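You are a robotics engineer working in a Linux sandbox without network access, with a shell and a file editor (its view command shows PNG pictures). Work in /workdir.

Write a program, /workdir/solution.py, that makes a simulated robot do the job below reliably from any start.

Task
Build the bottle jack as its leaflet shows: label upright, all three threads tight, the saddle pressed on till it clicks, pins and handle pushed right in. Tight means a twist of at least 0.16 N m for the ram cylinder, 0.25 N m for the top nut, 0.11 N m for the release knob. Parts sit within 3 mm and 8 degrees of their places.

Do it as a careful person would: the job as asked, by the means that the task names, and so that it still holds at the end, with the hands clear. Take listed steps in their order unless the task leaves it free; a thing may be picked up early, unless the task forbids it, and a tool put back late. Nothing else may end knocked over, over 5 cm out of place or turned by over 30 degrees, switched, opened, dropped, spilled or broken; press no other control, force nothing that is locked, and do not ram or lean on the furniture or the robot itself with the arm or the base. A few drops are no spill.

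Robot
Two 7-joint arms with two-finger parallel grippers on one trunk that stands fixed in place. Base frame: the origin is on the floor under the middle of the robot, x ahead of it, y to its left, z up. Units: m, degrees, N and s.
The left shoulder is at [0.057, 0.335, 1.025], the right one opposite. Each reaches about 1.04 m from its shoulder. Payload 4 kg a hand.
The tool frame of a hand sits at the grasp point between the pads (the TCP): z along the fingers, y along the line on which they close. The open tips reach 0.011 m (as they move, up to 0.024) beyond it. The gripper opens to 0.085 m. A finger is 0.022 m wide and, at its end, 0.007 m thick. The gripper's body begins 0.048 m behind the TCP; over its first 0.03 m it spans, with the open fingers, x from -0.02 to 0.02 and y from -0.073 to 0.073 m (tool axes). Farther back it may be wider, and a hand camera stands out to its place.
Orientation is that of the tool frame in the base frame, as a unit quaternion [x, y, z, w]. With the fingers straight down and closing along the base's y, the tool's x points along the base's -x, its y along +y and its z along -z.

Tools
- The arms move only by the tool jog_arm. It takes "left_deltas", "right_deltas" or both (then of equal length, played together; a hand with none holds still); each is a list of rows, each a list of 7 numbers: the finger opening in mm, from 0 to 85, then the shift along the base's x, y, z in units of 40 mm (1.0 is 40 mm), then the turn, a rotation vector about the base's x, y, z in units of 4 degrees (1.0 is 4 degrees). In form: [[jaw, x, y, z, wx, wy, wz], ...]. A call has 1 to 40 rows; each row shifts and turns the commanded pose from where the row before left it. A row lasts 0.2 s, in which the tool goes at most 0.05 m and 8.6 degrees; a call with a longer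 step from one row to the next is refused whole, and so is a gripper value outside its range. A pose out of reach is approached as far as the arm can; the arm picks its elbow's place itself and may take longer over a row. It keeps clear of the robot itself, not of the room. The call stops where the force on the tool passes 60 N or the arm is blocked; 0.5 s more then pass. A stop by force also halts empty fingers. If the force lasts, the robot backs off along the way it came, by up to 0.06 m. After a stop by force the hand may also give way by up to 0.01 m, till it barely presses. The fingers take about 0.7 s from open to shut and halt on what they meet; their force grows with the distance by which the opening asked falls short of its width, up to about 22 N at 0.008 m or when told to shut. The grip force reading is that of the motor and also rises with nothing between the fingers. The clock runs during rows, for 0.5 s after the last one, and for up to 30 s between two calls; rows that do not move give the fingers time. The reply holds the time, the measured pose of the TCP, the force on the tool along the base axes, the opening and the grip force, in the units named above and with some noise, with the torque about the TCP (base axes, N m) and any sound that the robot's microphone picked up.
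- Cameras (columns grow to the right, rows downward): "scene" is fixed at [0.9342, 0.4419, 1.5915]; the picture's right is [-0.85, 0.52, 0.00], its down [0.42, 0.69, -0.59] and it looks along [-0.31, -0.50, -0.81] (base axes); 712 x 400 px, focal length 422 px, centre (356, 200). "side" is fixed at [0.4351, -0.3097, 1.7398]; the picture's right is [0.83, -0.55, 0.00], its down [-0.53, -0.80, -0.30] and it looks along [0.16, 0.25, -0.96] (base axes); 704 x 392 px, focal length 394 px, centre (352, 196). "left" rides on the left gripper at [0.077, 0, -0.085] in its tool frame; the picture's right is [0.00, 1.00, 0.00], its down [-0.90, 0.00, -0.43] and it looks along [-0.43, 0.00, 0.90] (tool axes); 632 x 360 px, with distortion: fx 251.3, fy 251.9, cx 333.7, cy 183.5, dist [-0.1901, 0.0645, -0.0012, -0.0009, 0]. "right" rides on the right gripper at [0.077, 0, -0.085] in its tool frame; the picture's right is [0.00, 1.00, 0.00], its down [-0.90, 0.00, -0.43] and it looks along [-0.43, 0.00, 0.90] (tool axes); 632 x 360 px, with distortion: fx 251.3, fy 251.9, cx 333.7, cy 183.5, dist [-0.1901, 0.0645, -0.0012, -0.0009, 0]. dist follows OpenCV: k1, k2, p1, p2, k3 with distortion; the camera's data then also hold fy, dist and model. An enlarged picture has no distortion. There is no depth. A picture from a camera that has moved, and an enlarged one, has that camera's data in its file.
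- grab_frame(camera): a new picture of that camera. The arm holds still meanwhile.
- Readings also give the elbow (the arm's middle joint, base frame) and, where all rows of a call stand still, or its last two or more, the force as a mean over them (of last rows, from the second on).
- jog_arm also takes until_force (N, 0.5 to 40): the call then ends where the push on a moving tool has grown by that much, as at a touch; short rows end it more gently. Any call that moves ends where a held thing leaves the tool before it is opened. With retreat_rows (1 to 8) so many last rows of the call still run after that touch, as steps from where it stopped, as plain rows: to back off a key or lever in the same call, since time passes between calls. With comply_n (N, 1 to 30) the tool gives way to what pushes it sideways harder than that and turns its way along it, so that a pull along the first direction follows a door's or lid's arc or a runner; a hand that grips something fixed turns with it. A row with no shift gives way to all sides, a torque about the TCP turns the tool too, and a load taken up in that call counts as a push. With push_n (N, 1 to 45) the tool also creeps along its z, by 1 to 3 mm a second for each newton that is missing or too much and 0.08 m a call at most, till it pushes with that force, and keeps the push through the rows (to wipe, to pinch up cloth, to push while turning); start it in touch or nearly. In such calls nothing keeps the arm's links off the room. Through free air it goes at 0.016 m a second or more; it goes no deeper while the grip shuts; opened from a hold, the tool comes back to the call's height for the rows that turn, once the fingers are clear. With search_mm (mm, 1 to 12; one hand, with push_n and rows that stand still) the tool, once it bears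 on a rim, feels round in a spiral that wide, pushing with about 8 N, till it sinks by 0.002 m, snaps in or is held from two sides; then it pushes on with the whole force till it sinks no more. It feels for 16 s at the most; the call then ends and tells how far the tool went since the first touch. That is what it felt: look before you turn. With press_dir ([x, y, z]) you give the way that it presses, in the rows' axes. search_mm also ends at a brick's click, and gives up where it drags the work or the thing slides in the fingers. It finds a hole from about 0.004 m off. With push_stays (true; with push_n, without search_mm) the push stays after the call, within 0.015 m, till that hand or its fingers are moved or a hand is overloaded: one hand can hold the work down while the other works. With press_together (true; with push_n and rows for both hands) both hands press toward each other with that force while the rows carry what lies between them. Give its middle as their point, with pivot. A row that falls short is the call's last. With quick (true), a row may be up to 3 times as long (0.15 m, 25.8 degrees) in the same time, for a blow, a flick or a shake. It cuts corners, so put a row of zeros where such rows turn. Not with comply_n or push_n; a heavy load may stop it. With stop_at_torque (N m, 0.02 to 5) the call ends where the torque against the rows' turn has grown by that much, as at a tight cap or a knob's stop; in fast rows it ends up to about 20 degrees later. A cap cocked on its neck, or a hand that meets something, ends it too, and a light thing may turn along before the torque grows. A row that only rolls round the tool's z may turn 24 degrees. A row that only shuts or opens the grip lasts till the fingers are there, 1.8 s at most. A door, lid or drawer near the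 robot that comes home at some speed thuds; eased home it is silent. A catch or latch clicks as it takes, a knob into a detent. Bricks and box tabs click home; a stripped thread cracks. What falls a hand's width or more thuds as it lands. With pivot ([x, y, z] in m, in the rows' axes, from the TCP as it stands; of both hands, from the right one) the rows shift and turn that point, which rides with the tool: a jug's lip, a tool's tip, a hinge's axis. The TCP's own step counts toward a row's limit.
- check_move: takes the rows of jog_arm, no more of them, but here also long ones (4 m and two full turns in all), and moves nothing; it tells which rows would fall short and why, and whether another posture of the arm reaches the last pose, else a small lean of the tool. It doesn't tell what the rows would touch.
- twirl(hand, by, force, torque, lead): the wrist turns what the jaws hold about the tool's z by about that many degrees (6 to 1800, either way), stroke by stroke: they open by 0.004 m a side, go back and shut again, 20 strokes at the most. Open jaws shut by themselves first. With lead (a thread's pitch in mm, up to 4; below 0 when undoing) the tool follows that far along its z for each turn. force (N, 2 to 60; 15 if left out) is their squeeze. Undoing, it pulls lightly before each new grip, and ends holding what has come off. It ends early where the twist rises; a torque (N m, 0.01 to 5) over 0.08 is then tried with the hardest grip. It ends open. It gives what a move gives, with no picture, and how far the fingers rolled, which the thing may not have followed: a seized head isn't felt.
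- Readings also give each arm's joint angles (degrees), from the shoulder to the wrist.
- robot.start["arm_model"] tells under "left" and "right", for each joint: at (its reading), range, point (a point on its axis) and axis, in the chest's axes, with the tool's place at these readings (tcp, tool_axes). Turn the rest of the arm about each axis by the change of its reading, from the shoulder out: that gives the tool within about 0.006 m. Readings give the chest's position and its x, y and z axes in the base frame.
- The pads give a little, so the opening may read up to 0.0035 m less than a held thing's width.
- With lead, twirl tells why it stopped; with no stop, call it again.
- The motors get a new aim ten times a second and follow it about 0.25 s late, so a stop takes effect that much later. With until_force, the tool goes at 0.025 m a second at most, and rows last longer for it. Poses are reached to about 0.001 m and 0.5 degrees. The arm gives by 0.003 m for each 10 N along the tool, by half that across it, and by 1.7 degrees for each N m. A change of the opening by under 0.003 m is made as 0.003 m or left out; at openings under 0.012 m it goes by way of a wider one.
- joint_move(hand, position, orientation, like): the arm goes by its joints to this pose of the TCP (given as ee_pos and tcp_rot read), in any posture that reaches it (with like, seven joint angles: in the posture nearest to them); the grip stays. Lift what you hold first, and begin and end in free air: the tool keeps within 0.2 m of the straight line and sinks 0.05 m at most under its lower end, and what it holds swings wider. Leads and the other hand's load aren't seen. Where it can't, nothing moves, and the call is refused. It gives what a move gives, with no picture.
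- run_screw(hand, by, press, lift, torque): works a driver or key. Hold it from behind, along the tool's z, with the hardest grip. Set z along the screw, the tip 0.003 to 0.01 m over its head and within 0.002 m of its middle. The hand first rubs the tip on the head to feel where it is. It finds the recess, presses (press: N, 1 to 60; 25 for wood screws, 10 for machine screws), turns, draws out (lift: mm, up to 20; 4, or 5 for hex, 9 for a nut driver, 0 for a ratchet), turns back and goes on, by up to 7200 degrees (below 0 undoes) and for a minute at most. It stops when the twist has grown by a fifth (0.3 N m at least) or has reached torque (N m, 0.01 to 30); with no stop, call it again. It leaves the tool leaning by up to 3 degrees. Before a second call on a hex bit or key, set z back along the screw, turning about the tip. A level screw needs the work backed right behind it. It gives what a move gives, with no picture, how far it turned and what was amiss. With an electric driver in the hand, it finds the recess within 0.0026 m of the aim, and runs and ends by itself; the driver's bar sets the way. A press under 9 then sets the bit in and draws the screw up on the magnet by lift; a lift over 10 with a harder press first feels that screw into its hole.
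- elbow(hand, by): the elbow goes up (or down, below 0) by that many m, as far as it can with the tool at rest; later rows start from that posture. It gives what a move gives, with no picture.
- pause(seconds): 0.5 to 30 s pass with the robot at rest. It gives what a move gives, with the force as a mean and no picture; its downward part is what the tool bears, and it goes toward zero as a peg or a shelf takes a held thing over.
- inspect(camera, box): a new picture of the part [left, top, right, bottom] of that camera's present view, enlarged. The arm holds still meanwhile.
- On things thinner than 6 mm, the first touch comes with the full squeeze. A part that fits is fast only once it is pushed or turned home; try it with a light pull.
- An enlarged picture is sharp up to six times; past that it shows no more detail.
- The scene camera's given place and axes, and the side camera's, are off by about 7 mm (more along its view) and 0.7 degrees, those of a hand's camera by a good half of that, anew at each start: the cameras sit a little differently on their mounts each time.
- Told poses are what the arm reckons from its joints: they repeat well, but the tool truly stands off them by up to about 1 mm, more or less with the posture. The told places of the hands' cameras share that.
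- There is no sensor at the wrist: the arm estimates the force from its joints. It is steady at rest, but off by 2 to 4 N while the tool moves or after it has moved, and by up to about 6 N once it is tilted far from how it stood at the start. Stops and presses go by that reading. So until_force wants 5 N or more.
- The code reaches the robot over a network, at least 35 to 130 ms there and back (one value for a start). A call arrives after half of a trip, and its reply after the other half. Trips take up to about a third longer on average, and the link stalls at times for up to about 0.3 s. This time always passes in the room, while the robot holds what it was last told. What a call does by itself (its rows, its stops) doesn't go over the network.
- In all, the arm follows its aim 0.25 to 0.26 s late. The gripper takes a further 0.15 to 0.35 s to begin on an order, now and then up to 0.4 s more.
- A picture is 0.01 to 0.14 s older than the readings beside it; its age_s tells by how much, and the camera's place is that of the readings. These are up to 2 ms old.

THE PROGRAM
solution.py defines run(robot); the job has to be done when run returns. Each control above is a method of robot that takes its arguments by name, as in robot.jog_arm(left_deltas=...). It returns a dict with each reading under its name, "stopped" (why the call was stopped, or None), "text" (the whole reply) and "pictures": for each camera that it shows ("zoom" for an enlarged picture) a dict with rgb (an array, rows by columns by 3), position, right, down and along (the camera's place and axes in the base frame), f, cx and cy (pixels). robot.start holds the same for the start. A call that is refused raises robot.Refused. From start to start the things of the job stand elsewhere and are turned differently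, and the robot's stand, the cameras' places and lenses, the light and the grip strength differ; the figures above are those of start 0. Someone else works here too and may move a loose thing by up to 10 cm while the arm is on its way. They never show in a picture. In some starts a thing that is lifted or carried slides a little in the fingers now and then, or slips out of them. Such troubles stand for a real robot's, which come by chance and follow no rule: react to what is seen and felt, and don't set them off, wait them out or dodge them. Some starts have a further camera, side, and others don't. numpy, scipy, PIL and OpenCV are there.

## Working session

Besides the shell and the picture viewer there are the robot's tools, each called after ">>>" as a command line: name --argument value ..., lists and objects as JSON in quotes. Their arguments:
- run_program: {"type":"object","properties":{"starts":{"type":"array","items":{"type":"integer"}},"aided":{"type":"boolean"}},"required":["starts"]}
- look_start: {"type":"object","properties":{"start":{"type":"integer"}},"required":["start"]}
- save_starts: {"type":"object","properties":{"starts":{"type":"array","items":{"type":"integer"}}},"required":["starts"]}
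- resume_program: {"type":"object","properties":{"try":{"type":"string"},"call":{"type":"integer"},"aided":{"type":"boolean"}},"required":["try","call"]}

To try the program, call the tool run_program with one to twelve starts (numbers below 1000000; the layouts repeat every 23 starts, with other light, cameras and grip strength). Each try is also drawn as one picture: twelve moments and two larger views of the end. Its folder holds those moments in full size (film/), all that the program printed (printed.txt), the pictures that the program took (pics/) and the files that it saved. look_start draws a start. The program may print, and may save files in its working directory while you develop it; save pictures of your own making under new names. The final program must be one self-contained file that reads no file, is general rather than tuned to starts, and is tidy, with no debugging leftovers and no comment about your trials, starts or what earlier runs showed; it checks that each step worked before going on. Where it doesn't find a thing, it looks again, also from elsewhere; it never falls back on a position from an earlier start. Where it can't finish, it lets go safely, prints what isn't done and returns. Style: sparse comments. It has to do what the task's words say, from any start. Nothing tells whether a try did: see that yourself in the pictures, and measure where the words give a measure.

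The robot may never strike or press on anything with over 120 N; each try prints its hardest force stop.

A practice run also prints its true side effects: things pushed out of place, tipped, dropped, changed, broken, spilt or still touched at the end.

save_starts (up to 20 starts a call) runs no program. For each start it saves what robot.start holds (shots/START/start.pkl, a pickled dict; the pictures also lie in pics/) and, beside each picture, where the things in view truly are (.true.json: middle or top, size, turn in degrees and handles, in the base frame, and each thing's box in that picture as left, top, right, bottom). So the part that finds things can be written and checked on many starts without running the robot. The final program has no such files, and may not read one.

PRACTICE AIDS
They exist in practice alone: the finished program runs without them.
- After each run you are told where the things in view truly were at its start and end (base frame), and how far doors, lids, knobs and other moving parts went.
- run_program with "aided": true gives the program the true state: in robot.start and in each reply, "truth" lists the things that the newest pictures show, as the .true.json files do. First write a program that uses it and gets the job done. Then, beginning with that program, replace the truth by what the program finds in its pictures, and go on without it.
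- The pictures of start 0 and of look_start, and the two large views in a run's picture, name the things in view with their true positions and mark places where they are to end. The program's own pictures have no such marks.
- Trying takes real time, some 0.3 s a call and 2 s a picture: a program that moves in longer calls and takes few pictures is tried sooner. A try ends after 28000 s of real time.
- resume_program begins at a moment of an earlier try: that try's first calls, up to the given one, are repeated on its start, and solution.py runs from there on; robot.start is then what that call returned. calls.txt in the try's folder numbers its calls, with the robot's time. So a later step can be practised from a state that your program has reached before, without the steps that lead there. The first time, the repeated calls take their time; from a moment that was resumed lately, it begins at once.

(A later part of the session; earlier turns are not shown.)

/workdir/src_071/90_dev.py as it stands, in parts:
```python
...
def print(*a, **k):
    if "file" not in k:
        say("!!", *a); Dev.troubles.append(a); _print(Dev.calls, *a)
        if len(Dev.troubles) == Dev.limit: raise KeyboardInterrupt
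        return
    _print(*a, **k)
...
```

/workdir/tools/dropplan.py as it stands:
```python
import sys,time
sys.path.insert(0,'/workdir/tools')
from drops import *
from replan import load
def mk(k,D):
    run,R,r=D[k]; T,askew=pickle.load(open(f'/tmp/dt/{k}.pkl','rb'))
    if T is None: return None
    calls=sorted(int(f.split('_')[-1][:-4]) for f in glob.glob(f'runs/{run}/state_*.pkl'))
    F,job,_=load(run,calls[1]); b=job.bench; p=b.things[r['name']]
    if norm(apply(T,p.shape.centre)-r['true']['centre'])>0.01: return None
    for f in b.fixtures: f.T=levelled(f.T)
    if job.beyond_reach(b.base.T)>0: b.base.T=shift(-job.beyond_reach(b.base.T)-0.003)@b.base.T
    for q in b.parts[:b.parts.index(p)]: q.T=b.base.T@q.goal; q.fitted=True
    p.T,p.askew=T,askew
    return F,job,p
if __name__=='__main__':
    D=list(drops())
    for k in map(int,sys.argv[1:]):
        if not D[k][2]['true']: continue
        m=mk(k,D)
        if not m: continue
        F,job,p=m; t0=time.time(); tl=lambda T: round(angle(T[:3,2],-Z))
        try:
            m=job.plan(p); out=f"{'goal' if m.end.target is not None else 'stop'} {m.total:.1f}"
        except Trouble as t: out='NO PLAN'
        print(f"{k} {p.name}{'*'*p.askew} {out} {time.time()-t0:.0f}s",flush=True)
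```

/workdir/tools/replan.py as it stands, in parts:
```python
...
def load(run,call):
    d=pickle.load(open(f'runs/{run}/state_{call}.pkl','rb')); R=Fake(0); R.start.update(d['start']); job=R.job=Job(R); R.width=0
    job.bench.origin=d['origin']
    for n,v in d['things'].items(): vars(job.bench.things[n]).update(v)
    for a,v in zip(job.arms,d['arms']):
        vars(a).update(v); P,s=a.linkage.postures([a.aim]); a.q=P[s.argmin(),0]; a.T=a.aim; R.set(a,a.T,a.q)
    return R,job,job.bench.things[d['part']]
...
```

```bash
cd /workdir && awk '$1>=268 && $1<=300' runs/071_start104/calls.txt; ls runs/071_start104/pics | grep png | awk -F_ '$1>=270 && $1<=302' | tr '\n' ' '; ls runs/071_start104/film; cat tools/dev.py | head -60
```

```text
268 663.0 s jog_arm
269 663.1 s inspect
270 663.3 s inspect
271 666.3 s joint_move
272 668.6 s joint_move
273 669.9 s joint_move
274 672.6 s joint_move
275 675.3 s joint_move
276 678.0 s joint_move
277 681.5 s joint_move
278 684.2 s joint_move
279 685.2 s joint_move
280 687.0 s jog_arm
281 687.0 s inspect
282 690.2 s jog_arm
283 692.1 s jog_arm
284 694.2 s jog_arm
285 696.2 s joint_move
286 697.0 s joint_move
287 698.5 s pause
288 701.1 s joint_move
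289 703.8 s joint_move
290 705.6 s jog_arm
291 708.6 s joint_move
292 711.5 s joint_move
293 714.5 s joint_move
294 717.4 s joint_move
295 720.4 s joint_move
296 723.4 s joint_move
297 726.3 s joint_move
298 727.7 s jog_arm
299 727.7 s inspect
300 727.8 s inspect
279_zoom.png 281_zoom.png 282_zoom.png 283_zoom.png 297_zoom.png 298_zoom.png 299_zoom.png 00_0s.png
01_47s.png
02_86s.png
03_127s.png
04_161s.png
05_211s.png
06_265s.png
07_351s.png
08_438s.png
09_646s.png
10_797s.png
11_1013s.png
import sys,glob,pickle,numpy as np
from PIL import Image,ImageDraw
np.set_printoptions(precision=3, suppress=True, linewidth=200)
for f in sorted(glob.glob('/workdir/'+__import__('os').environ.get('SRC','src')+'/[0-8]*.py')): exec(compile(open(f).read(),f,'exec'))
def overlay(view,items,k=1,crop=None,text=''):
    im=Image.fromarray(view.rgb).resize((view.size[0]*k,view.size[1]*k),Image.BICUBIC); d=ImageDraw.Draw(im)
    for it in items:
        T,e=it[1],it[0]
        if isinstance(e,Shape): e=e.seen(T,view.eye,view.screens+list(it[2] if len(it)>2 else []))
        uv=(view.project(apply(T,e.at))[0]+0.5)*k
        for u,v in uv: d.rectangle([u-1,v-1,u,v],fill=(0,255,0))
    if crop: im=im.crop([c*k for c in crop])
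    if view.size[0]==632: im=im.rotate(180)
    ImageDraw.Draw(im).text((3,3),text,fill=(255,255,0))
    return im
def sheet(ims,nc=3,out='/tmp/m.png',scale=1):
    w=max(i.size[0] for i in ims); h=max(i.size[1] for i in ims)
    W=Image.new('RGB',(w*nc,h*((len(ims)+nc-1)//nc)))
    for j,im in enumerate(ims): W.paste(im,((j%nc)*w,(j//nc)*h))
    if scale!=1: W=W.resize((int(W.size[0]*scale),int(W.size[1]*scale)),Image.LANCZOS)
    W.save(out)
def show(T): return f"{(pos(T)*1000).round(2)} rv {np.degrees(rotvec(T)).round(2)}"
from scipy.optimize import least_squares
def toolpose(pic): return camera_pose(pic)@inv(MOUNT)
def mkview(e,D=None):
    D=EYE if D is None else D
    tool=toolpose(e['pic']); pads,body=gripper(int(round(e['w']*1000)))
    v=View(e['pic'],tool@D@MOUNT,[s.moved(tool) for s in pads+body[:-3]]); v.tool=tool
    return v
import builtins
def dimfit(build,P,free,T,views,give,cam=False,spreads=(2,1.2,.7,.4,.25,.2),others=(),eps=0.3,D=None,quiet=False):
    """free dims + pose (+ camera correction) + per-picture shift"""
    P=dict(P); D=EYE.copy() if D is None else D; T0=T.copy(); P0=dict(P)
    groups={}; gi=[groups.setdefault(tuple(np.round(pos(v.tool),3)),len(groups)) for v in views]
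    E=np.zeros((len(groups),3))
    for sp in np.repeat(spreads,2):
        sh=build(**P); rows=[]; rhs=[]; ws=[]
        dd=[]
        for k in free:
            for h in (0.003,-0.003):
                s2=build(**{**P,k:P[k]+h})
                if len(s2.at)==len(sh.at): break
            dd.append((s2.at-sh.at)/h)
        index={tuple(a):i for i,a in enumerate(np.c_[sh.at,sh.along])}
        n=6+len(free)+6+3*len(groups); sc=[]
        for v,g in zip(views,gi):
            if cam: v.T=v.tool@D@MOUNT
            base=v.T.copy(); v.T=shift(E[g])@v.T
            e=sh.seen(T,v.eye,[*v.screens,*others]); ins=v.lay(T,e)[4]
            J,off,w,sure=match(v,T,e,sp*MM); v.T=base
            if not len(off): continue
            ids=np.array([index[tuple(a)] for a in np.c_[e.at,e.along][ins]])
            A=np.zeros((len(off),n)); A[:,:6]=J
            for j,d in enumerate(dd): A[:,6+j]=(J[:,:3]*d[ids]).sum(1)
            if cam:
                M=inv(v.tool@D)@T; pl=J[:,:3]@M[:3,:3].T; at=apply(M,e.at[ins]); A[:,6+len(free):12+len(free)]=-np.c_[pl,np.cross(at,pl)]
            A[:,12+len(free)+3*g:15+len(free)+3*g]=-J[:,:3]@T[:3,:3].T
            rows.append(A); rhs.append(off); ws.append(w*sure/(6*MM*(sp*MM)**2)); sc.append(w@sure/w.sum())
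        A=np.vstack(rows); b=np.concatenate(rhs); w=np.concatenate(ws)
        pr=1/np.r_[np.maximum(give,1e-6),[3.]*len(free),slack(4,4,4,.5,.5,.5),[eps*MM]*E.size]**2
```

```bash
cd /workdir && ls runs/071_start104/pics | grep png | awk -F_ '$1>=255 && $1<=330' | tr '\n' ' '; cat runs/071_start104/pics/279_zoom.json; grep -c inspect runs/071_start104/calls.txt; ls runs/071_start104/pics | grep png | tail -2; cat tools/drops.py | head -40; cat exp/chaos.py
```

```text
265_zoom.png 279_zoom.png 281_zoom.png 282_zoom.png 283_zoom.png 297_zoom.png 298_zoom.png 299_zoom.png 310_zoom.png 311_zoom.png 323_zoom.png {"position": [0.5884, -0.014, 0.9527], "right": [0.146, 0.9893, -0.0056], "down": [0.7551, -0.1077, 0.6467], "along": [0.6392, -0.0987, -0.7628], "f": 325.3, "cx": 306.0, "cy": 120.7, "age_s": 0.026}259
536_zoom.png
537_zoom.png
import sys
sys.path.insert(0,'/workdir/tools')
from rec import *
RUNS=['066_start1','066_start4','066_start8','066_start11','066_start15','066_start18']
def Rx(run):
    R=Rec.__new__(Rec); R.dir='/workdir/runs/'+run
    R.rec=pickle.load(open(R.dir+'/rec.pkl','rb'))
    fs=sorted(glob.glob(R.dir+'/pics/*_zoom.png'),key=lambda f:int(os.path.basename(f).split('_')[0]))
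    R.shots=[r for r in R.rec if r['kind']=='shot']
    for r,f in zip(R.shots[::-1],fs[::-1]): r['file']=f
    R.by={r['call']:r for r in R.shots}
    return R
def drops(runs=RUNS):
    for run in runs:
        R=Rx(run)
        for r in R.rec:
            if r['kind']=='drop': yield run,R,r
if __name__=='__main__':
    b=Bench()
    for k,(run,R,r) in enumerate(drops()):
        p=b.things[r['name']]; c=apply(r['lost'],p.shape.centre); t=r['true']
        print(k,run[9:],r['call'],r['name'],np.round(c*1000).astype(int), t and (np.round(np.array(t['centre'])*1000).astype(int).tolist(),t['tilt'],round(norm((c-t['centre'])[:2])*1000)))
Dev.limit = 22; Dev.chaos = None
@wrapm(Job, "travel")
def _(f, job, arm, postures, T):
    if Dev.chaos is None:
        Dev.rng = np.random.default_rng(int(abs(job.arms[0].mount[0, 3]) * 1e8) % 100000)
        Dev.chaos = set(Dev.rng.choice([p.name for p in job.bench.parts], 5, replace=False))
    if not arm.load or arm.load.name not in Dev.chaos: return f(job, arm, postures, T)
    Dev.chaos.remove(arm.load.name); job.park(arm.partner); rng = Dev.rng
    path = [arm.q, *find_route(arm, postures, job.bench.obstacles() + arm.partner.bulk(arm.partner.q))]
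    qs = np.concatenate([np.linspace(p, q, int(np.abs(p - q).max() / 3) + 2) for p, q in zip(path, path[1:])])
    k = int(rng.uniform(0, 1) ** 1.5 * (len(qs) - 3))
    for q in path[1:]:
        if np.abs(qs - q).max(1).argmin() < k: arm.swing(q)
    if k: arm.swing(qs[k])
    way = unit(pos(arm.linkage.forward(qs[min(k + 2, len(qs) - 1)])[0][0]) - pos(arm.T)) * rng.uniform(0.1, 0.4); way[2] = max(way[2], 0)
    part, lost = arm.load, arm.T @ arm.held; arm.load = None; arm.jaw = min(arm.opening + 14, 85)
    arm.jog([np.r_[way, 0, 0, 0]] * 3, None); part.vanish(lost); say("CHAOS", part.name, v3(part.last))
    raise Trouble("chaos")
```

View /workdir/runs/071_start109/film.png

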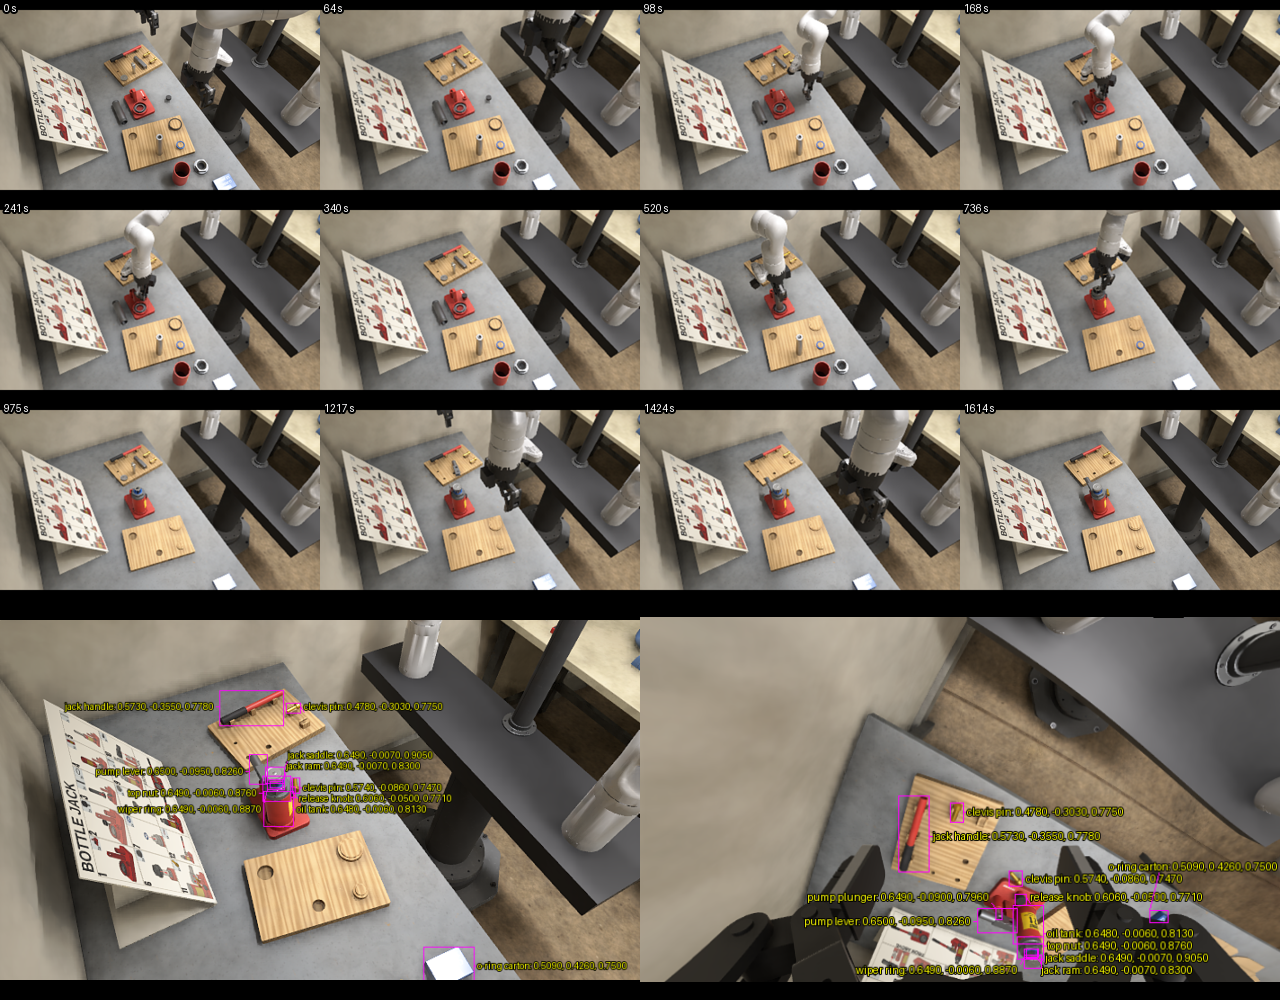

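```bash
cd /workdir && cat tools/droptest.py; cat tools/rec.py; cat tools/fk.sh; ls tools
```

```text
import sys,time
sys.path.insert(0,'/workdir/tools')
from drops import *
class FakeArm:
    def __init__(s,R,call,k):
        name=('left','right')[k]; s.R=R
        s.calls=[c for c in range(call-18,call+3) if c in R.by and R.by[c]['arm']==name]
        s.views={}
    def shoot(s,pts,border=8):
        best=None
        for c in s.calls:
            if c not in s.views: s.views[c]=s.R.view(c)
            v=s.views[c]; v.white=s.white; ins=v.inside(v.project(pts)[0]).mean(); key=(round(ins,1),v.f)
            if best is None or key>best[0]: best=(key,v)
        return best[1]
def setup(k,D):
    run,R,r=D[k]
    b=R.bench(r['call']); p=b.things[r['name']]; mos=mosaics(R,r['call'])
    for j in range(k):
        if D[j][0]==run and 'pin' in D[j][2]['name'] and os.path.exists(f'/tmp/dt/{j}.pkl'): b.things[D[j][2]['name']].T=pickle.load(open(f'/tmp/dt/{j}.pkl','rb'))[0]
    for t in b.things.values():
        if t.T is not None and t is not p: b.claim(t,mos)
    p.last=apply(r['lost'],p.shape.centre); arms=[FakeArm(R,r['call'],j) for j in (0,1)]
    for a,m in zip(arms,mos): a.white=m.white
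    return b,p,mos,arms
if __name__=='__main__':
    D=list(drops()); os.makedirs('/tmp/dt',exist_ok=True)
    for k in map(int,sys.argv[1:]):
        run,R,r=D[k]
        if not r['true']: continue
        b,p,mos,arms=setup(k,D); c=np.array(r['true']['centre']); t0=time.time(); sc=[]
        idf=b.identify
        def identify(thing,*a,**kw):
            s=idf(thing,*a,**kw); sc.append(f"{s:.2f}"+(f"@{norm(p.centre-c)*1000:.0f}" if s else '')); return s
        b.identify=identify
        board,seat=b.things[p.seat[0]].T,p.seat[1]
        if not b.identify(p,[board@seat],mos,arms,LIKELY): b.search(p,mos,arms,LIKELY)
        print(k,p.name,f'{time.time()-t0:.0f}s',*sc,'NONE' if p.T is None else f"e{np.round((p.centre-c)*1000,1)} t{angle(p.T[:3,2],Z):.0f} gap {b.gap(p,p.T)*1000:.1f}",'true',r['true']['tilt'],flush=True)
        pickle.dump((p.T,p.askew),open(f'/tmp/dt/{k}.pkl','wb'))
import sys,os
sys.path.insert(0,'/workdir/tools')
from dev import *
class Rec:
    def __init__(s,run):
        s.dir=sorted(glob.glob('/workdir/runs/*_start*'))[-1] if run=='-' else sorted(glob.glob(f'/workdir/runs/{run}*'))[0]
        s.rec=pickle.load(open(s.dir+'/rec.pkl','rb'))
        fs=sorted(glob.glob(s.dir+'/pics/*_zoom.png'),key=lambda f:int(os.path.basename(f).split('_')[0]))
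        s.shots=[r for r in s.rec if r['kind']=='shot']
        if len(fs)!=len(s.shots): print('count',len(fs),len(s.shots))
        for r,f in zip(s.shots[::-1],fs[::-1]): r['file']=f
        s.by={r['call']:r for r in s.shots}
    def view(s,call):
        r=s.by[call]; pads,body=gripper(int(round(r['opening'])))
        v=View(dict(rgb=np.array(Image.open(r['file']).convert('RGB')),f=r['f'],cx=r['centre'][0]+.5,cy=r['centre'][1]+.5),r['T'],[x.moved(r['tool']) for x in pads+body[:-3]],r['white'])
        v.tool=r['tool']; v.truth=r['truth']; return v
    def bench(s,call):
        b=Bench()
        r=[r for r in s.rec if 'state' in r and r['call']<=call][-1]
        for n,(T,f) in r['state'].items(): b.things[n].T,b.things[n].fitted=T,f
        b.origin=b.base.T; return b
    def sheet(s,calls,nc=3):
        ims=[]
        for c in calls:
            c=min(s.by,key=lambda k:abs(k-c)); ims.append(overlay(s.view(c),[],text=str(c)))
        sheet(ims,nc)
if __name__=='__main__':
    Rec(sys.argv[1]).sheet([int(a) for a in sys.argv[2:]],min(3,len(sys.argv)-2))
def mosaics(R,call):
    out=[]; pads,body=gripper(85)
    for r in [r for r in R.rec if r['kind']=='mosaic' and r['call']<=call][-2:]:
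        rgb=cv2.imdecode(r['png'],1); v=View(dict(rgb=rgb,f=r['f'],cx=r['centre'][0]+.5,cy=r['centre'][1]+.5),r['T'],[x.moved(r['tool']) for x in pads+body[:-3]],r['white'])
        v.blank=np.unpackbits(r['blank'])[:rgb.shape[0]*rgb.shape[1]].reshape(rgb.shape[:2])>0
        H,W=rgb.shape[:2]; G=np.stack([*np.meshgrid(np.arange(W),np.arange(H))],-1).reshape(-1,2); P=apply(v.T,np.c_[(G-v.centre)/v.f,np.ones(len(G))]*(v.eye[2]-TABLE))
        v.blank=cv2.dilate((cv2.dilate(hidden(P,v.eye,v.screens).reshape(H,W).astype(np.uint8),np.ones((7,7)))|v.blank).astype(np.uint8),np.ones((5,5)))>0; out.append(v)
    return out
export OMP_NUM_THREADS=1 OPENBLAS_NUM_THREADS=1
(timeout 560 python3 tools/fake.py $1 > /tmp/f1 2>&1 &  timeout 560 python3 tools/fake.py $2 >/tmp/f2 2>&1; wait); cat /tmp/f1 /tmp/f2 | grep -v "^Not done\|^   *[~^]" | uniq -c | cut -c6-${3:-330}
bias.py
dev.py
dims.py
dropplan.py
drops.py
droptest.py
ed.py
ev.py
fake.py
fk.sh
kin0.py
lay.py
lg.sh
loadcmp.py
loadtest.py
mk.sh
mont.py
pr.sh
px.py
rec.py
replan.py
rndplan.py
spottest.py
surveytest.py
tankyaw.py
tries.py
truthmap.py
zm.py
```

```bash
cd /workdir && for f in runs/0[5-7]*/log.txt; do grep -B6 "no longer in the fingers" $f | grep -v "^--" | grep "squeeze\|left the tool\|no longer\|PLAN\|load" | cut -c1-170 | sed "s|^|$(basename $(dirname $f)) |"; done | head -120
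```

```text
056_start0  225   326   load release knob True s0.62/0.7x2 slid [ 1.  -0.  -0.9] [-0.  -1.9 -0. ] e[0.5 0.9 0.9] y102 t0
056_start0  230   335    joint_move stopped (right hand): the held thing left the tool; the commanded pose is now the measured [] []
056_start0  231   336 !! release knob: the release knob is no longer in the fingers
057_start14  409   926   squeeze [(0.0, 24.1, 35.3)] F [-0.2  1.1  0.6] off [ 0.3 -0.1  0.1]
057_start14  420   946   load ram True s0.58/0.61x14 slid [ 0.5  0.  -0.1] [ 0.1  0.5 -0. ] e[0.7 1.1 0.1] y17 t0
057_start14  426   962    jog_arm stopped in row 8 (left hand): the held thing left the tool; the commanded pose is now the  [] [[0.1, 1.1, -1.5]]
057_start14  427   963 !! ram: the ram is no longer in the fingers
057_start14  727  1578 PLAN handle to goal right tilt 0/0 w15 cost 2.4 0s
057_start14  736  1595   squeeze [(0.0, 15.1, 34.9)] F [-0.1  0.4  0.1] off [-0.1  0.2  0.2]
057_start14  743  1612    joint_move stopped (right hand): the held thing left the tool; the commanded pose is now the measured [] []
057_start14  744  1614 !! handle: the handle is no longer in the fingers
065_start12  656  1400 PLAN plunger pin to goal right tilt 15/33 w16 cost 2.5 1s
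065_start12  662  1409   squeeze [(0.0, 16.0, 39.8)] F [-1.4  2.1  0.3] off [-0.1 -0.8  0. ]
065_start12  663  1412    jog_arm stopped in row 8 (right hand): the held thing left the tool; the commanded pose is now the [] [[0.4, 0.6, -1.9]]
065_start12  664  1413 !! plunger pin: the plunger pin is no longer in the fingers
065_start21  600  1304 PLAN lever to goal right tilt 0/0 w19 cost 0.6 0s
065_start21  607  1314   squeeze [(0.0, 19.2, 23.9)] F [-1.2  0.5  1.9] off [0.2 0.1 0. ]
065_start21  610  1318    joint_move stopped (right hand): the held thing left the tool; the commanded pose is now the measured [] []
065_start21  611  1320 !! lever: the lever is no longer in the fingers
065_start9  172   372 PLAN O-ring to goal left tilt 42/42 w4 cost 3.1 1s
065_start9  184   397   squeeze [(0.0, 4.0, 27.0)] F [ 1.4 -1.2  2.8] off [-0.5  1.3  0.8]
065_start9  188   405    joint_move stopped (left hand): the held thing left the tool; the commanded pose is now the measured  [] []
065_start9  189   406 !! O-ring: the O-ring is no longer in the fingers
065_start9  273   548 PLAN ram cylinder to goal left tilt 45/45 w31.8 cost 1.9 0s
065_start9  288   583   squeeze [(0.0, 31.6, 30.6)] F [ 1.7 -1.   0.7] off [-0.2  0.2  0.3]
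065_start9  289   585    jog_arm stopped in row 8 (left hand): the held thing left the tool; the commanded pose is now the  [] [[0.5, -1.5, -0.4]]
065_start9  290   587 !! ram cylinder: the ram cylinder is no longer in the fingers
067_start25  972  1805   load wiper ring True s0.72/0.72x1 slid [ 0.1 -0.  -0.1] [ 0.3 -0.6  0.2] e[ 1.  -0.3  0.4] y-102 t1
067_start25  975  1812 PLAN wiper ring to goal left tilt 25/25 w4 cost 2.3 0s
067_start25  980  1818   squeeze [(0.0, 4.1, 37.1)] F [ 1.7 -2.9  3.6] off [ 0.3 -0.8  2.6]
067_start25  984  1826 !! wiper ring: the wiper ring is no longer in the fingers
067_start39 1111  2045 PLAN saddle to goal right tilt 15/15 w36 cost 1.3 0s
067_start39 1119  2065   squeeze [(0.0, 35.2, 37.2)] F [-1.3  0.2 -1.8] off [ 0.3 -0.1  0.8]
067_start39 1120  2068    jog_arm stopped in row 8 (right hand): the held thing left the tool; the commanded pose is now the [] [[-0.6, 0.5, -0.7]]
067_start39 1121  2069 !! saddle: the saddle is no longer in the fingers
067_start40  375   700   load ram cylinder True s0.44/0.46x14 slid [0.  0.1 0.1] [-0.3 -0.4  0.2] e[-0.8 -0.5 -0.4] y-87 t91
067_start40  378   707 PLAN ram cylinder to goal right tilt 30/60 w31.8 cost 2.7 0s
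067_start40  394   745   squeeze [(0.0, 31.2, 26.0)] F [ 0.9  0.9 -0.4] off [-0.   0.3  0.3]
067_start40  396   749    joint_move stopped (right hand): the held thing left the tool; the commanded pose is now the measured [] []
067_start40  397   751 !! ram cylinder: the ram cylinder is no longer in the fingers
067_start42  616  1161 PLAN oil tank to goal right tilt 31/60 w55.6 cost 5.4 0s
067_start42  630  1200   squeeze [(0.0, 55.5, 43.2)] F [-1.5 -0.6  1. ] off [0.  0.3 0.1]
067_start42  633  1205    joint_move stopped (right hand): the held thing left the tool; the commanded pose is now the measured [] []
067_start42  634  1207 !! oil tank: the oil tank is no longer in the fingers
067_start42 1041  1988   load wiper ring True s0.63/0.63x1 slid [ 0.1  0.  -0.1] [ 0.2 -0.3  0.1] e[ 0.2 -0.1  0.1] y-25 t1
067_start42 1044  1994 PLAN wiper ring to goal left tilt 25/25 w4 cost 2.2 0s
067_start42 1048  2000   squeeze [(0.0, 4.1, 38.9)] F [-0.5 -1.3  4.1] off [0.2 0.8 2.4]
067_start42 1052  2008    joint_move stopped (left hand): the held thing left the tool; the commanded pose is now the measured  ['heard: thud'] []
067_start42 1053  2009 !! wiper ring: the wiper ring is no longer in the fingers
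067_start42 1120  2082   squeeze [(0.0, 4.1, 22.5)] F [ 0.9 -0.9  5.6] off [ 0.2 -0.4  2.6]
067_start42 1127  2090   load wiper ring True s0.66/0.66x1 slid [ 0.4 -0.1 -0.2] [ 0.5 -0.6  0.5] e[0.1 0.3 0.3] y87 t1
067_start42 1131  2094    joint_move stopped (left hand): the held thing left the tool; the commanded pose is now the measured  [] []
067_start42 1132  2095 !! wiper ring: the wiper ring is no longer in the fingers
067_start42 1312  2338   squeeze [(0.0, 4.1, 39.6)] F [1.4 1.1 6.9] off [ 0.3 -0.3  2.6]
067_start42 1319  2346   load wiper ring True s0.6/0.6x1 slid [-0.1  0.1 -0.1] [ 0.3 -0.6  0. ] e[ 0.6 -0.  -0.7] y157 t0
067_start42 1323  2350    joint_move stopped (left hand): the held thing left the tool; the commanded pose is now the measured  [] []
067_start42 1324  2352 !! wiper ring: the wiper ring is no longer in the fingers
069_start50  457  1067 PLAN plunger to goal right tilt 0/0 w12 cost 0.5 0s
069_start50  467  1090   squeeze [(0.0, 12.1, 38.6)] F [-1.1  0.9  0.9] off [0.1 0.1 0.2]
069_start50  468  1092    jog_arm stopped in row 8 (right hand): the held thing left the tool; the commanded pose is now the [] [[-0.5, 1.2, 2.6]]
069_start50  469  1094 !! plunger: the plunger is no longer in the fingers
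069_start53  577  1248 PLAN plunger pin to goal right tilt 0/15 w16 cost 3.2 1s
069_start53  583  1259   squeeze [(0.0, 16.0, 27.8)] F [-0.9 -0.1 -0.2] off [ 0.   0.1 -0. ]
069_start53  586  1264    joint_move stopped (right hand): the held thing left the tool; the commanded pose is now the measured [] []
069_start53  587  1266 !! plunger pin: the plunger pin is no longer in the fingers
069_start54  630  1359 PLAN post pin to goal right tilt 0/30 w16 cost 3.4 2s
069_start54  637  1372   squeeze [(0.0, 16.1, 42.4)] F [0.3 2.1 0.1] off [ 0.1 -0.3  0.1]
069_start54  640  1377    joint_move stopped (right hand): the held thing left the tool; the commanded pose is now the measured [] []
069_start54  641  1379 !! post pin: the post pin is no longer in the fingers
069_start57  512  1235 PLAN plunger to goal right tilt 0/0 w12 cost 0.5 0s
069_start57  520  1250   squeeze [(0.0, 12.0, 28.3)] F [-0.6  0.1 -0.6] off [-0.1 -0.1 -0.1]
069_start57  523  1255    joint_move stopped (right hand): the held thing left the tool; the commanded pose is now the measured [] []
069_start57  524  1256 !! plunger: the plunger is no longer in the fingers
069_start57  567  1297 PLAN plunger to stop [493.9 -96.2 740. ] right tilt 15/75 w20 cost 8.6 1s
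069_start57  580  1364   squeeze [(0.0, 20.0, 28.5)] F [-0.7  0.9 -0.3] off [ 0.2 -0.2  0.3]
069_start57  588  1382    joint_move stopped (right hand): the held thing left the tool; the commanded pose is now the measured [] []
069_start57  589  1384 !! plunger: the plunger is no longer in the fingers
069_start57  749  1637 PLAN handle to goal right tilt 0/0 w15.6 cost 2.2 0s
069_start57  757  1652   squeeze [(0.0, 15.2, 28.9)] F [ 1.6  0.5 -2.2] off [-0.2 -0.1 -0.4]
069_start57  764  1667    joint_move stopped (right hand): the held thing left the tool; the commanded pose is now the measured [] []
069_start57  765  1668 !! handle: the handle is no longer in the fingers
```

```bash
cd /workdir && cat tools/rndplan.py; cat tools/fake.py | head -120
```

```text
import sys,time
sys.path.insert(0,'/workdir/tools')
from dropplan import *
def case(seed):
    rng=np.random.default_rng(seed); run=RUNS[rng.integers(6)]
    calls=sorted(int(f.split('_')[-1][:-4]) for f in glob.glob(f'runs/{run}/state_*.pkl'))
    F,job,_=load(run,calls[1]); b=job.bench; p=b.parts[seed%13]
    if any(t.T is None for t in b.things.values()): return None
    for f in b.fixtures: f.T=levelled(f.T)
    if job.beyond_reach(b.base.T)>0: b.base.T=shift(-job.beyond_reach(b.base.T)-0.003)@b.base.T
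    for q in b.parts[:b.parts.index(p)]: q.T=b.base.T@q.goal; q.fitted=True
    a,g=p.centre,pos(b.base.T@p.goal)
    for _ in range(500):
        c=a+(g-a)*rng.uniform()**1.5+rng.normal(0,0.04,3); rest=p.rests[rng.integers(len(p.rests))][0]
        if p.shape is LEVER and abs(rest[2,1])>.5: continue
        T=shift(c[0],c[1],b.level(c))@turn(Z,rng.uniform(0,360))@rest
        if b.gap(p,mm(z=.6)@T)>0.3*MM and c[0]>0.36 and (b.level(c)<0.75 or not (abs(b.base.solids[0].local(c))<b.base.solids[0].size)[:2].all()): p.T=T; return F,job,p
if __name__=='__main__':
    for seed in range(*map(int,sys.argv[1:])):
        m=case(seed)
        if not m: continue
        F,job,p=m; t0=time.time(); b=job.bench
        try: m=job.plan(p); out=f"{'goal' if m.end.target is not None else 'stop'} {m.total:.1f}"
        except Trouble as t:
            s=job.starts(p)[0].best(job.arms); out='NO PLAN '+('(pick ok)' if s.cost<np.inf else '')
        print(f"{seed} {p.name} {out} {np.round(p.centre*1000).astype(int)} t{angle(p.T[:3,2],Z):.0f} gap {clearance(apply(p.T,p.shape.hull),[x for x in b.obstacles(p) if x.high[2]>b.level(p.centre)+.004],.05).min()*1000:.0f} {time.time()-t0:.0f}s",flush=True)
import os,sys,json,time,traceback; sys.path.insert(0,'tools')
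from dev import *
exec(open('tools/truthmap.py').read())
class Fake:
    class Refused(Exception): pass
    def __init__(s,k):
        s.start=pickle.load(open(f'shots/{k}/start.pkl','rb')); s.r=dict(s.start); s.r['text']=''; s.time=0; s.calls=0
    def set(s,a,T,q,text=''):
        n=a.name; s.r.update({f'{n}_ee_pos':pos(T),f'{n}_tcp_rot':Rotation.from_matrix(T[:3,:3]).as_quat(),f'{n}_joint angles':q,'text':text,'stopped':None}); s.calls+=1; return s.r
    def arm(s,n): return s.job.arms[n=='right']
    def jog_arm(s,left_deltas=None,right_deltas=None,until_force=None,**k):
        a=s.arm('left' if left_deltas else 'right'); T=a.aim.copy(); q=a.q; rows=left_deltas or right_deltas; assert len(rows)<=40
        for r in rows:
            assert norm(r[1:4])*.04<=.05 and norm(r[4:])*4<=8.6
            p=pos(T)+np.array(r[1:4])*.04; T=from_twist(np.r_[0,0,0,np.radians(np.array(r[4:])*4)])@T; T[:3,3]=p
            for _ in range(4):
                (t,),(P,),(A,)=a.linkage.forward(q); J=np.r_[np.cross(A,pos(t)-P).T,0.15*A.T]
                q=q+np.degrees(J.T@np.linalg.solve(J@J.T+1e-4*np.eye(6),np.r_[pos(T)-pos(t),0.15*rotvec(T[:3,:3]@t[:3,:3].T)]))
            if a.linkage.reach(T)>0.733: print('   !reach',round(a.linkage.reach(T),3))
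        if (np.abs(q)>np.abs(a.linkage.range).max(1)).any(): print('   !limit',q.round())
        s.time+=0.5+0.2*len(rows); jaw=rows[-1][0]
        s.r[f'{a.name}_opening']=(jaw if jaw else s.width)*MM
        return s.set(a,T,q,'heard: snap')
    def joint_move(s,hand,position,orientation,like):
        a=s.arm(hand); T=shift(position); T[:3,:3]=Rotation.from_quat(orientation).as_matrix(); s.time+=1+np.abs(like-a.q).max()/20
        return s.set(a,T,np.array(like))
    def twirl(s,hand,**k):
        a=s.arm(hand); return s.set(a,a.T,a.q,'fingers rolled: 500 torque asked for')
def go(k):
    R=Fake(k); job=R.job=Job(R); b=job.bench; R.width=0
    tr=list({(t['name'],tuple(t['centre'])):t for f in glob.glob(f'shots/{k}/pics/*.true.json') for t in json.load(open(f))['things']}.values())
    TP=true_poses(tr,b.things)
    if 'base' not in TP: TP['base']=shift(*{0:(0.689,-0.04),1:(0.589,-0.09),2:(0.589,0.01),3:(0.589,0.01)}.get(k,(0.639,-0.04)),0.74)@mm(10,34)
    def survey(self,arms,due,needed):
        if self.origin is None:
            for n,T in TP.items(): self.things[n].T=T
            self.origin=self.base.T; c=self.things['ram cylinder']; c.lay=c.T is not None and abs(c.T[2,2])<.5
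    def height(self,part,arms,around):
        P=self.base.T@part.goal; part.T=frame(pos(P),part.T[:3,1],P[:3,2]); return 0.
    Bench.survey=survey; Job.prepare=lambda s:[a.move(mm(z=1120-a.T[2,3]/MM)@a.aim,30) for a in s.arms]; Bench.spot=lambda *a:None; Bench.spot_base=lambda *a:None; Bench.spot_load=lambda *a:True
    Bench.spot_place=lambda self,arm:self.base.T@arm.load.goal; Bench.height=height
    Arm.calibrate=lambda s:True; Arm.shoot=lambda *a:None; Arm.shoot_load=lambda a,way:(a.move(shift(way)@a.aim,8),a.move(shift(-way)@a.aim,8)); Job.settle_tank=lambda s,p:[s.travel(a,a.linkage.easiest(T),T) for a in s.arms for h in [unit(X-0.6*a.side*Y)] for T in [upright(p.centre+0.16*(Z-h),h)@turn(Y,-25)]]
    out=[]; plan,approach=Job.plan,Job.approach
    def tl(T): return round(angle(T[:3,2],-Z))
    def p(self,part):
        t=time.time(); m=plan(self,part)
        out.append(f"{part.name.split()[-1][:4]}{'' if m.end.target is not None else '>'} {m.pick.arm.name[0]}{tl(m.pick.tool)}/{tl(m.place.tool)} {m.total:.1f}"+(f"[{time.time()-t:.0f}s]" if time.time()-t>2 else '')); return m
    def ap(self,st): R.width=st.hold.width; approach(self,st)
    class J(Job): plan=p; approach=ap
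    job.__class__=J
    ins=Job.insert
    def insert(self,arm,site,stance):
        part=arm.load
        if part.shape is CYLINDER and not (os.environ.get('FLIP') and part.either_end and b.things['ram cylinder'].lay):
            g=arm.glide
            def glide(legs,touch=10):
                if len(legs)==5: legs=[(mm(z=4.5)@T,s) for T,s in legs]
                return g(legs,touch)
            arm.glide=glide; ins(self,arm,site,stance); del arm.glide
        else: ins(self,arm,site,stance)
    J.insert=insert
    t=time.time(); job.run(); print(k,f'cpu {time.time()-t:.0f}s robot {R.time:.0f}s calls {R.calls} drag',((pos(b.base.T)-pos(b.origin))*1000).round()[:2],'|'.join(out),flush=True)
if __name__=='__main__':
    for k in map(int,sys.argv[1:]): go(k)
```

```bash
cd /workdir && export OMP_NUM_THREADS=1 OPENBLAS_NUM_THREADS=1; python3 tools/drops.py | cut -c1-110; for f in runs/06[7-9]*/log.txt; do grep -H "CHAOS" $f; done | wc -l
```

```text
0 1 117 wiper ring [493 189 800] ([500, 182, 767], 28, 9)
1 1 169 plunger pin [ 515 -355  860] ([504, -311, 765], 128, 45)
2 1 221 post pin [ 535 -238  805] ([508, -233, 760], 90, 27)
3 1 280 top nut [554 287 916] ([552, 280, 753], 0, 7)
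4 1 326 saddle [ 687 -270  815] ([689, -268, 758], 0, 3)
5 1 385 handle [ 596 -395  909] ([591, -386, 780], 15, 10)
6 1 440 plunger [ 629 -276  814] ([629, -276, 786], 0, 0)
7 1 499 release knob [ 630 -165  859] ([677, -161, 749], 60, 47)
8 1 551 O-ring [494  81 798] ([500, 75, 767], 15, 8)
9 1 598 lever [ 416 -134  781] ([412, -149, 753], 0, 16)
10 1 656 ram [621  45 909] ([622, 38, 814], 0, 7)
11 1 721 oil tank [ 689 -120  848] ([759, -77, 767], 90, 82)
12 4 119 release knob [ 662 -128  842] ([665, -73, 752], 90, 55)
13 4 174 plunger [ 646 -254  814] ([646, -255, 786], 0, 1)
14 4 224 top nut [400  38 801] ([428, 37, 753], 0, 28)
15 4 276 post pin [ 551 -156  814] ([487, -138, 747], 165, 66)
16 4 327 plunger pin [ 519 -304  804] ([507, -302, 774], 37, 12)
17 4 385 saddle [ 705 -251  791] ([703, -241, 768], 0, 10)
18 4 433 wiper ring [387 -38 799] ([430, -48, 742], 180, 44)
19 4 489 lever [ 586 -255  815] ([586, -248, 771], 0, 7)
20 4 542 O-ring [503 102 801] ([522, 89, 752], 23, 23)
21 4 601 handle [ 557 -278  836] ([559, -264, 788], 13, 14)
22 4 648 ram [571 207 872] ([581, 189, 832], 0, 20)
23 4 700 oil tank [649  28 879] ([716, 97, 768], 90, 96)
24 8 125 plunger pin [ 481 -243  843] ([385, -238, 747], 150, 96)
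25 8 183 release knob [637 -65 850] ([563, -72, 752], 90, 74)
26 8 238 plunger [ 600 -177  814] ([600, -177, 786], 0, 1)
27 8 289 wiper ring [ 573 -201  982] ([574, -196, 760], 180, 5)
28 8 341 post pin [ 497 -158  806] ([477, -139, 747], 30, 28)
29 8 392 saddle [619 -93 849] ([620, -85, 751], 39, 8)
30 8 441 top nut [585 109 875] ([586, 107, 761], 18, 3)
31 8 496 lever [407 -51 781] ([405, -36, 753], 0, 15)
32 8 544 handle [ 585 -280  848] ([589, -271, 779], 28, 10)
33 8 599 O-ring [464 189 800] ([470, 186, 769], 10, 7)
34 8 646 oil tank [685   8 835] ([659, 92, 778], 77, 88)
35 8 697 ram cylinder [647 379 808] ([648, 378, 756], 90, 2)
36 8 746 ram [575 276 849] ([575, 276, 820], 0, 0)
37 11 120 post pin [ 504 -299  804] ([514, -284, 765], 13, 18)
38 11 171 plunger pin [ 496 -369  843] ([473, -371, 771], 16, 24)
39 11 230 saddle [ 682 -187  839] ([681, -207, 751], 39, 20)
40 11 289 handle [ 580 -340  864] ([605, -317, 768], 167, 34)
41 11 339 O-ring [462  47 831] ([444, 54, 757], 34, 20)
42 11 392 release knob [ 439 -184  782] ([469, -159, 752], 90, 39)
43 11 448 plunger [ 610 -294  873] ([619, -279, 798], 0, 17)
44 11 504 wiper ring [518 137 800] ([519, 134, 766], 24, 3)
45 11 558 top nut [552 -39 819] ([554, -24, 753], 0, 15)
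46 11 613 lever [ 553 -333  799] ([554, -331, 771], 0, 2)
47 11 668 oil tank [685 158 854] ([688, 143, 808], 0, 15)
48 11 717 ram cylinder [690 -50 862] ([806, -25, 756], 90, 119)
49 11 773 ram [604 136 854] ([623, 116, 832], 0, 27)
50 15 112 post pin [ 472 -291  806] ([475, -244, 747], 109, 47)
51 15 160 O-ring [434 104 800] ([434, 104, 769], 0, 1)
52 15 217 lever [ 413 -139  837] ([443, -134, 753], 0, 31)
53 15 269 wiper ring [478 190 870] ([473, 179, 767], 28, 11)
54 15 322 release knob [ 600 -173  895] ([535, -257, 753], 180, 106)
55 15 373 plunger pin [ 473 -343  803] ([473, -336, 765], 16, 7)
56 15 427 saddle [ 618 -197  868] ([778, -254, 750], 180, 170)
57 15 481 top nut [ 697 -131  833] ([707, -115, 753], 0, 19)
58 15 537 plunger [ 569 -296  844] None
59 15 593 handle [ 544 -428  846] None
60 15 646 ram [530 159 960] None
61 15 693 ram cylinder [ 498 -163  853] None
62 15 746 oil tank [633 125 836] None
63 18 126 wiper ring [647 135 958] ([592, 83, 760], 180, 76)
64 18 184 lever [ 714 -116  827] ([801, -99, 751], 90, 89)
65 18 229 release knob [ 791 -334  782] ([761, -314, 753], 180, 36)
66 18 286 top nut [658  53 800] ([657, 48, 771], 0, 5)
67 18 334 handle [ 604 -392  846] ([540, -500, 750], 13, 126)
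68 18 386 plunger pin [ 556 -250  809] ([545, -242, 765], 8, 13)
69 18 444 O-ring [565  41 858] ([564, 41, 770], 2, 1)
70 18 496 post pin [ 563 -198  807] ([512, -174, 747], 119, 57)
71 18 553 plunger [ 663 -245  814] ([649, -246, 798], 0, 14)
72 18 604 oil tank [605 205 984] ([1068, 352, 767], 90, 485)
73 18 651 ram [666  52 892] ([605, 143, 770], 90, 110)
29
```

```bash
cd /workdir && python3 - <<'EOF'
import json,glob,os
import numpy as np
fs=sorted(glob.glob('runs/071_start105/pics/*_zoom.json'),key=lambda f:int(os.path.basename(f).split('_')[0]))
calls=[l.split() for l in open('runs/071_start105/calls.txt')]
ins=[c for c in calls if c[3]=='inspect']
print(len(fs),len(ins))
for f,c in list(zip(fs,ins)):
    if 560<int(c[0])<720:
        j=json.load(open(f)); print(c[0],c[1],os.path.basename(f)[:-10],j['position'],np.round(j['along'],2),j['f'])
EOF
```

```text
680 680
561 1252.0 613 [0.3629, -0.299, 1.1841] [ 0.43 -0.   -0.9 ] 442.4
562 1252.0 614 [0.3629, -0.299, 1.1841] [ 0.43 -0.   -0.9 ] 742.5
563 1252.1 615 [0.3629, -0.299, 1.1841] [ 0.43 -0.   -0.9 ] 715.1
564 1252.2 616 [0.3629, -0.299, 1.1841] [ 0.43 -0.   -0.9 ] 720.7
565 1252.2 617 [0.3629, -0.299, 1.1841] [ 0.43 -0.   -0.9 ] 811.8
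566 1252.3 618 [0.3629, -0.299, 1.1841] [ 0.43 -0.   -0.9 ] 791.5
567 1252.4 619 [0.3629, -0.299, 1.1841] [ 0.43 -0.   -0.9 ] 777.9
568 1282.4 620 [0.3622, 0.3008, 1.1832] [ 0.43  0.   -0.9 ] 1199.2
569 1282.5 622 [0.3629, -0.299, 1.1841] [ 0.43 -0.   -0.9 ] 1173.0
570 1284.1 623 [0.3622, 0.3008, 1.1831] [ 0.43  0.   -0.9 ] 1199.2
571 1284.2 624 [0.3629, -0.299, 1.1841] [ 0.43 -0.   -0.9 ] 1173.0
572 1284.4 625 [0.3622, 0.3008, 1.1832] [ 0.43  0.   -0.9 ] 1199.2
573 1284.4 626 [0.3629, -0.299, 1.1841] [ 0.43 -0.   -0.9 ] 1173.0
587 1320.1 640 [0.4003, -0.1943, 0.84] [-0.14  0.8  -0.58] 545.4
597 1338.1 650 [0.4025, -0.1313, 0.9355] [ 0.49 -0.28 -0.83] 423.0
599 1339.1 652 [0.4025, -0.1315, 0.9213] [ 0.49 -0.28 -0.82] 423.0
610 1361.2 664 [0.4856, -0.1792, 0.9303] [-0.29  0.17 -0.94] 715.7
621 1383.6 675 [0.5749, -0.2583, 0.8933] [-0.01  0.94 -0.33] 618.3
623 1384.7 677 [0.5744, -0.2584, 0.8779] [-0.01  0.94 -0.33] 618.3
624 1385.2 678 [0.5745, -0.2584, 0.878] [-0.01  0.94 -0.33] 386.7
625 1385.5 679 [0.5745, -0.2584, 0.8781] [-0.01  0.94 -0.33] 1116.2
629 1391.6 683 [0.5757, -0.2585, 0.8938] [-0.01  0.94 -0.34] 569.0
631 1392.6 685 [0.5744, -0.2584, 0.8782] [-0.    0.94 -0.34] 569.0
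632 1393.1 686 [0.5743, -0.2585, 0.8786] [-0.    0.94 -0.34] 386.9
633 1394.2 687 [0.5744, -0.2585, 0.8786] [-0.    0.94 -0.34] 1106.1
637 1400.7 691 [0.5751, -0.2573, 0.8939] [-0.01  0.94 -0.34] 568.6
639 1401.7 693 [0.5738, -0.2577, 0.8791] [-0.01  0.94 -0.34] 568.6
640 1402.1 694 [0.574, -0.2575, 0.8795] [-0.01  0.94 -0.34] 383.0
641 1402.5 695 [0.574, -0.2575, 0.8796] [-0.01  0.94 -0.34] 1103.4
645 1409.2 699 [0.5741, -0.258, 0.893] [-0.01  0.94 -0.33] 554.6
647 1410.2 701 [0.5739, -0.2583, 0.8771] [-0.    0.94 -0.33] 554.6
648 1410.7 702 [0.5741, -0.2584, 0.8778] [-0.    0.94 -0.33] 381.1
649 1411.1 703 [0.5741, -0.2584, 0.8779] [-0.    0.94 -0.33] 1106.1
653 1417.6 707 [0.5745, -0.2584, 0.8945] [-0.01  0.94 -0.34] 539.8
655 1418.6 709 [0.5741, -0.258, 0.8786] [-0.01  0.94 -0.34] 539.8
656 1419.2 710 [0.5744, -0.2581, 0.879] [-0.01  0.94 -0.34] 386.7
657 1419.5 711 [0.5744, -0.2581, 0.879] [-0.01  0.94 -0.34] 1107.4
661 1426.2 716 [0.5741, -0.2578, 0.8944] [-0.01  0.94 -0.34] 533.9
663 1427.2 718 [0.574, -0.2573, 0.8789] [-0.01  0.94 -0.34] 533.9
666 1429.7 721 [0.5745, -0.255, 0.9045] [-0.01  0.91 -0.42] 524.3
668 1430.7 723 [0.5749, -0.2543, 0.8892] [-0.01  0.91 -0.41] 524.3
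669 1431.2 724 [0.575, -0.2543, 0.8892] [-0.01  0.91 -0.42] 399.4
670 1431.5 725 [0.575, -0.2543, 0.8893] [-0.01  0.91 -0.42] 1106.1
674 1438.2 729 [0.5739, -0.2541, 0.9048] [-0.    0.91 -0.42] 524.3
676 1439.2 731 [0.574, -0.2541, 0.8897] [-0.    0.91 -0.42] 524.3
677 1439.7 732 [0.5741, -0.2542, 0.8901] [-0.    0.91 -0.42] 397.4
678 1440.0 733 [0.5741, -0.2541, 0.8902] [-0.    0.91 -0.42] 1106.1
682 1446.8 737 [0.5748, -0.2546, 0.9045] [-0.01  0.91 -0.42] 516.3
684 1447.8 739 [0.5748, -0.2545, 0.8894] [-0.01  0.91 -0.42] 516.3
685 1448.3 740 [0.5749, -0.2543, 0.889] [-0.01  0.91 -0.42] 399.2
686 1448.6 741 [0.5749, -0.2544, 0.8889] [-0.01  0.91 -0.42] 1104.8
690 1455.3 745 [0.5736, -0.254, 0.9049] [-0.    0.91 -0.42] 503.9
692 1456.3 747 [0.5736, -0.2545, 0.8901] [-0.    0.91 -0.42] 503.9
693 1456.8 748 [0.5737, -0.2544, 0.8903] [-0.    0.91 -0.42] 399.2
694 1457.1 749 [0.5738, -0.2544, 0.8904] [-0.    0.91 -0.42] 1104.8
698 1463.6 753 [0.5739, -0.2545, 0.9058] [-0.01  0.91 -0.42] 499.0
700 1464.6 755 [0.574, -0.2546, 0.8904] [-0.01  0.91 -0.42] 499.0
701 1465.1 756 [0.5742, -0.2546, 0.8908] [-0.01  0.91 -0.42] 399.2
702 1465.4 757 [0.5742, -0.2546, 0.8909] [-0.01  0.91 -0.42] 1106.1
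706 1472.2 761 [0.5744, -0.2537, 0.9054] [-0.01  0.91 -0.42] 490.3
708 1473.2 763 [0.574, -0.2536, 0.89] [-0.01  0.91 -0.42] 490.3
709 1473.9 764 [0.5741, -0.2538, 0.8903] [-0.01  0.91 -0.42] 397.1
710 1474.2 765 [0.5741, -0.2538, 0.8903] [-0.01  0.91 -0.42] 1106.1
714 1480.7 769 [0.5747, -0.2537, 0.9063] [-0.01  0.9  -0.43] 478.8
716 1481.7 771 [0.5748, -0.2539, 0.8904] [-0.01  0.91 -0.42] 478.8
719 1484.2 774 [0.5751, -0.2532, 0.9131] [-0.01  0.88 -0.48] 469.9
```

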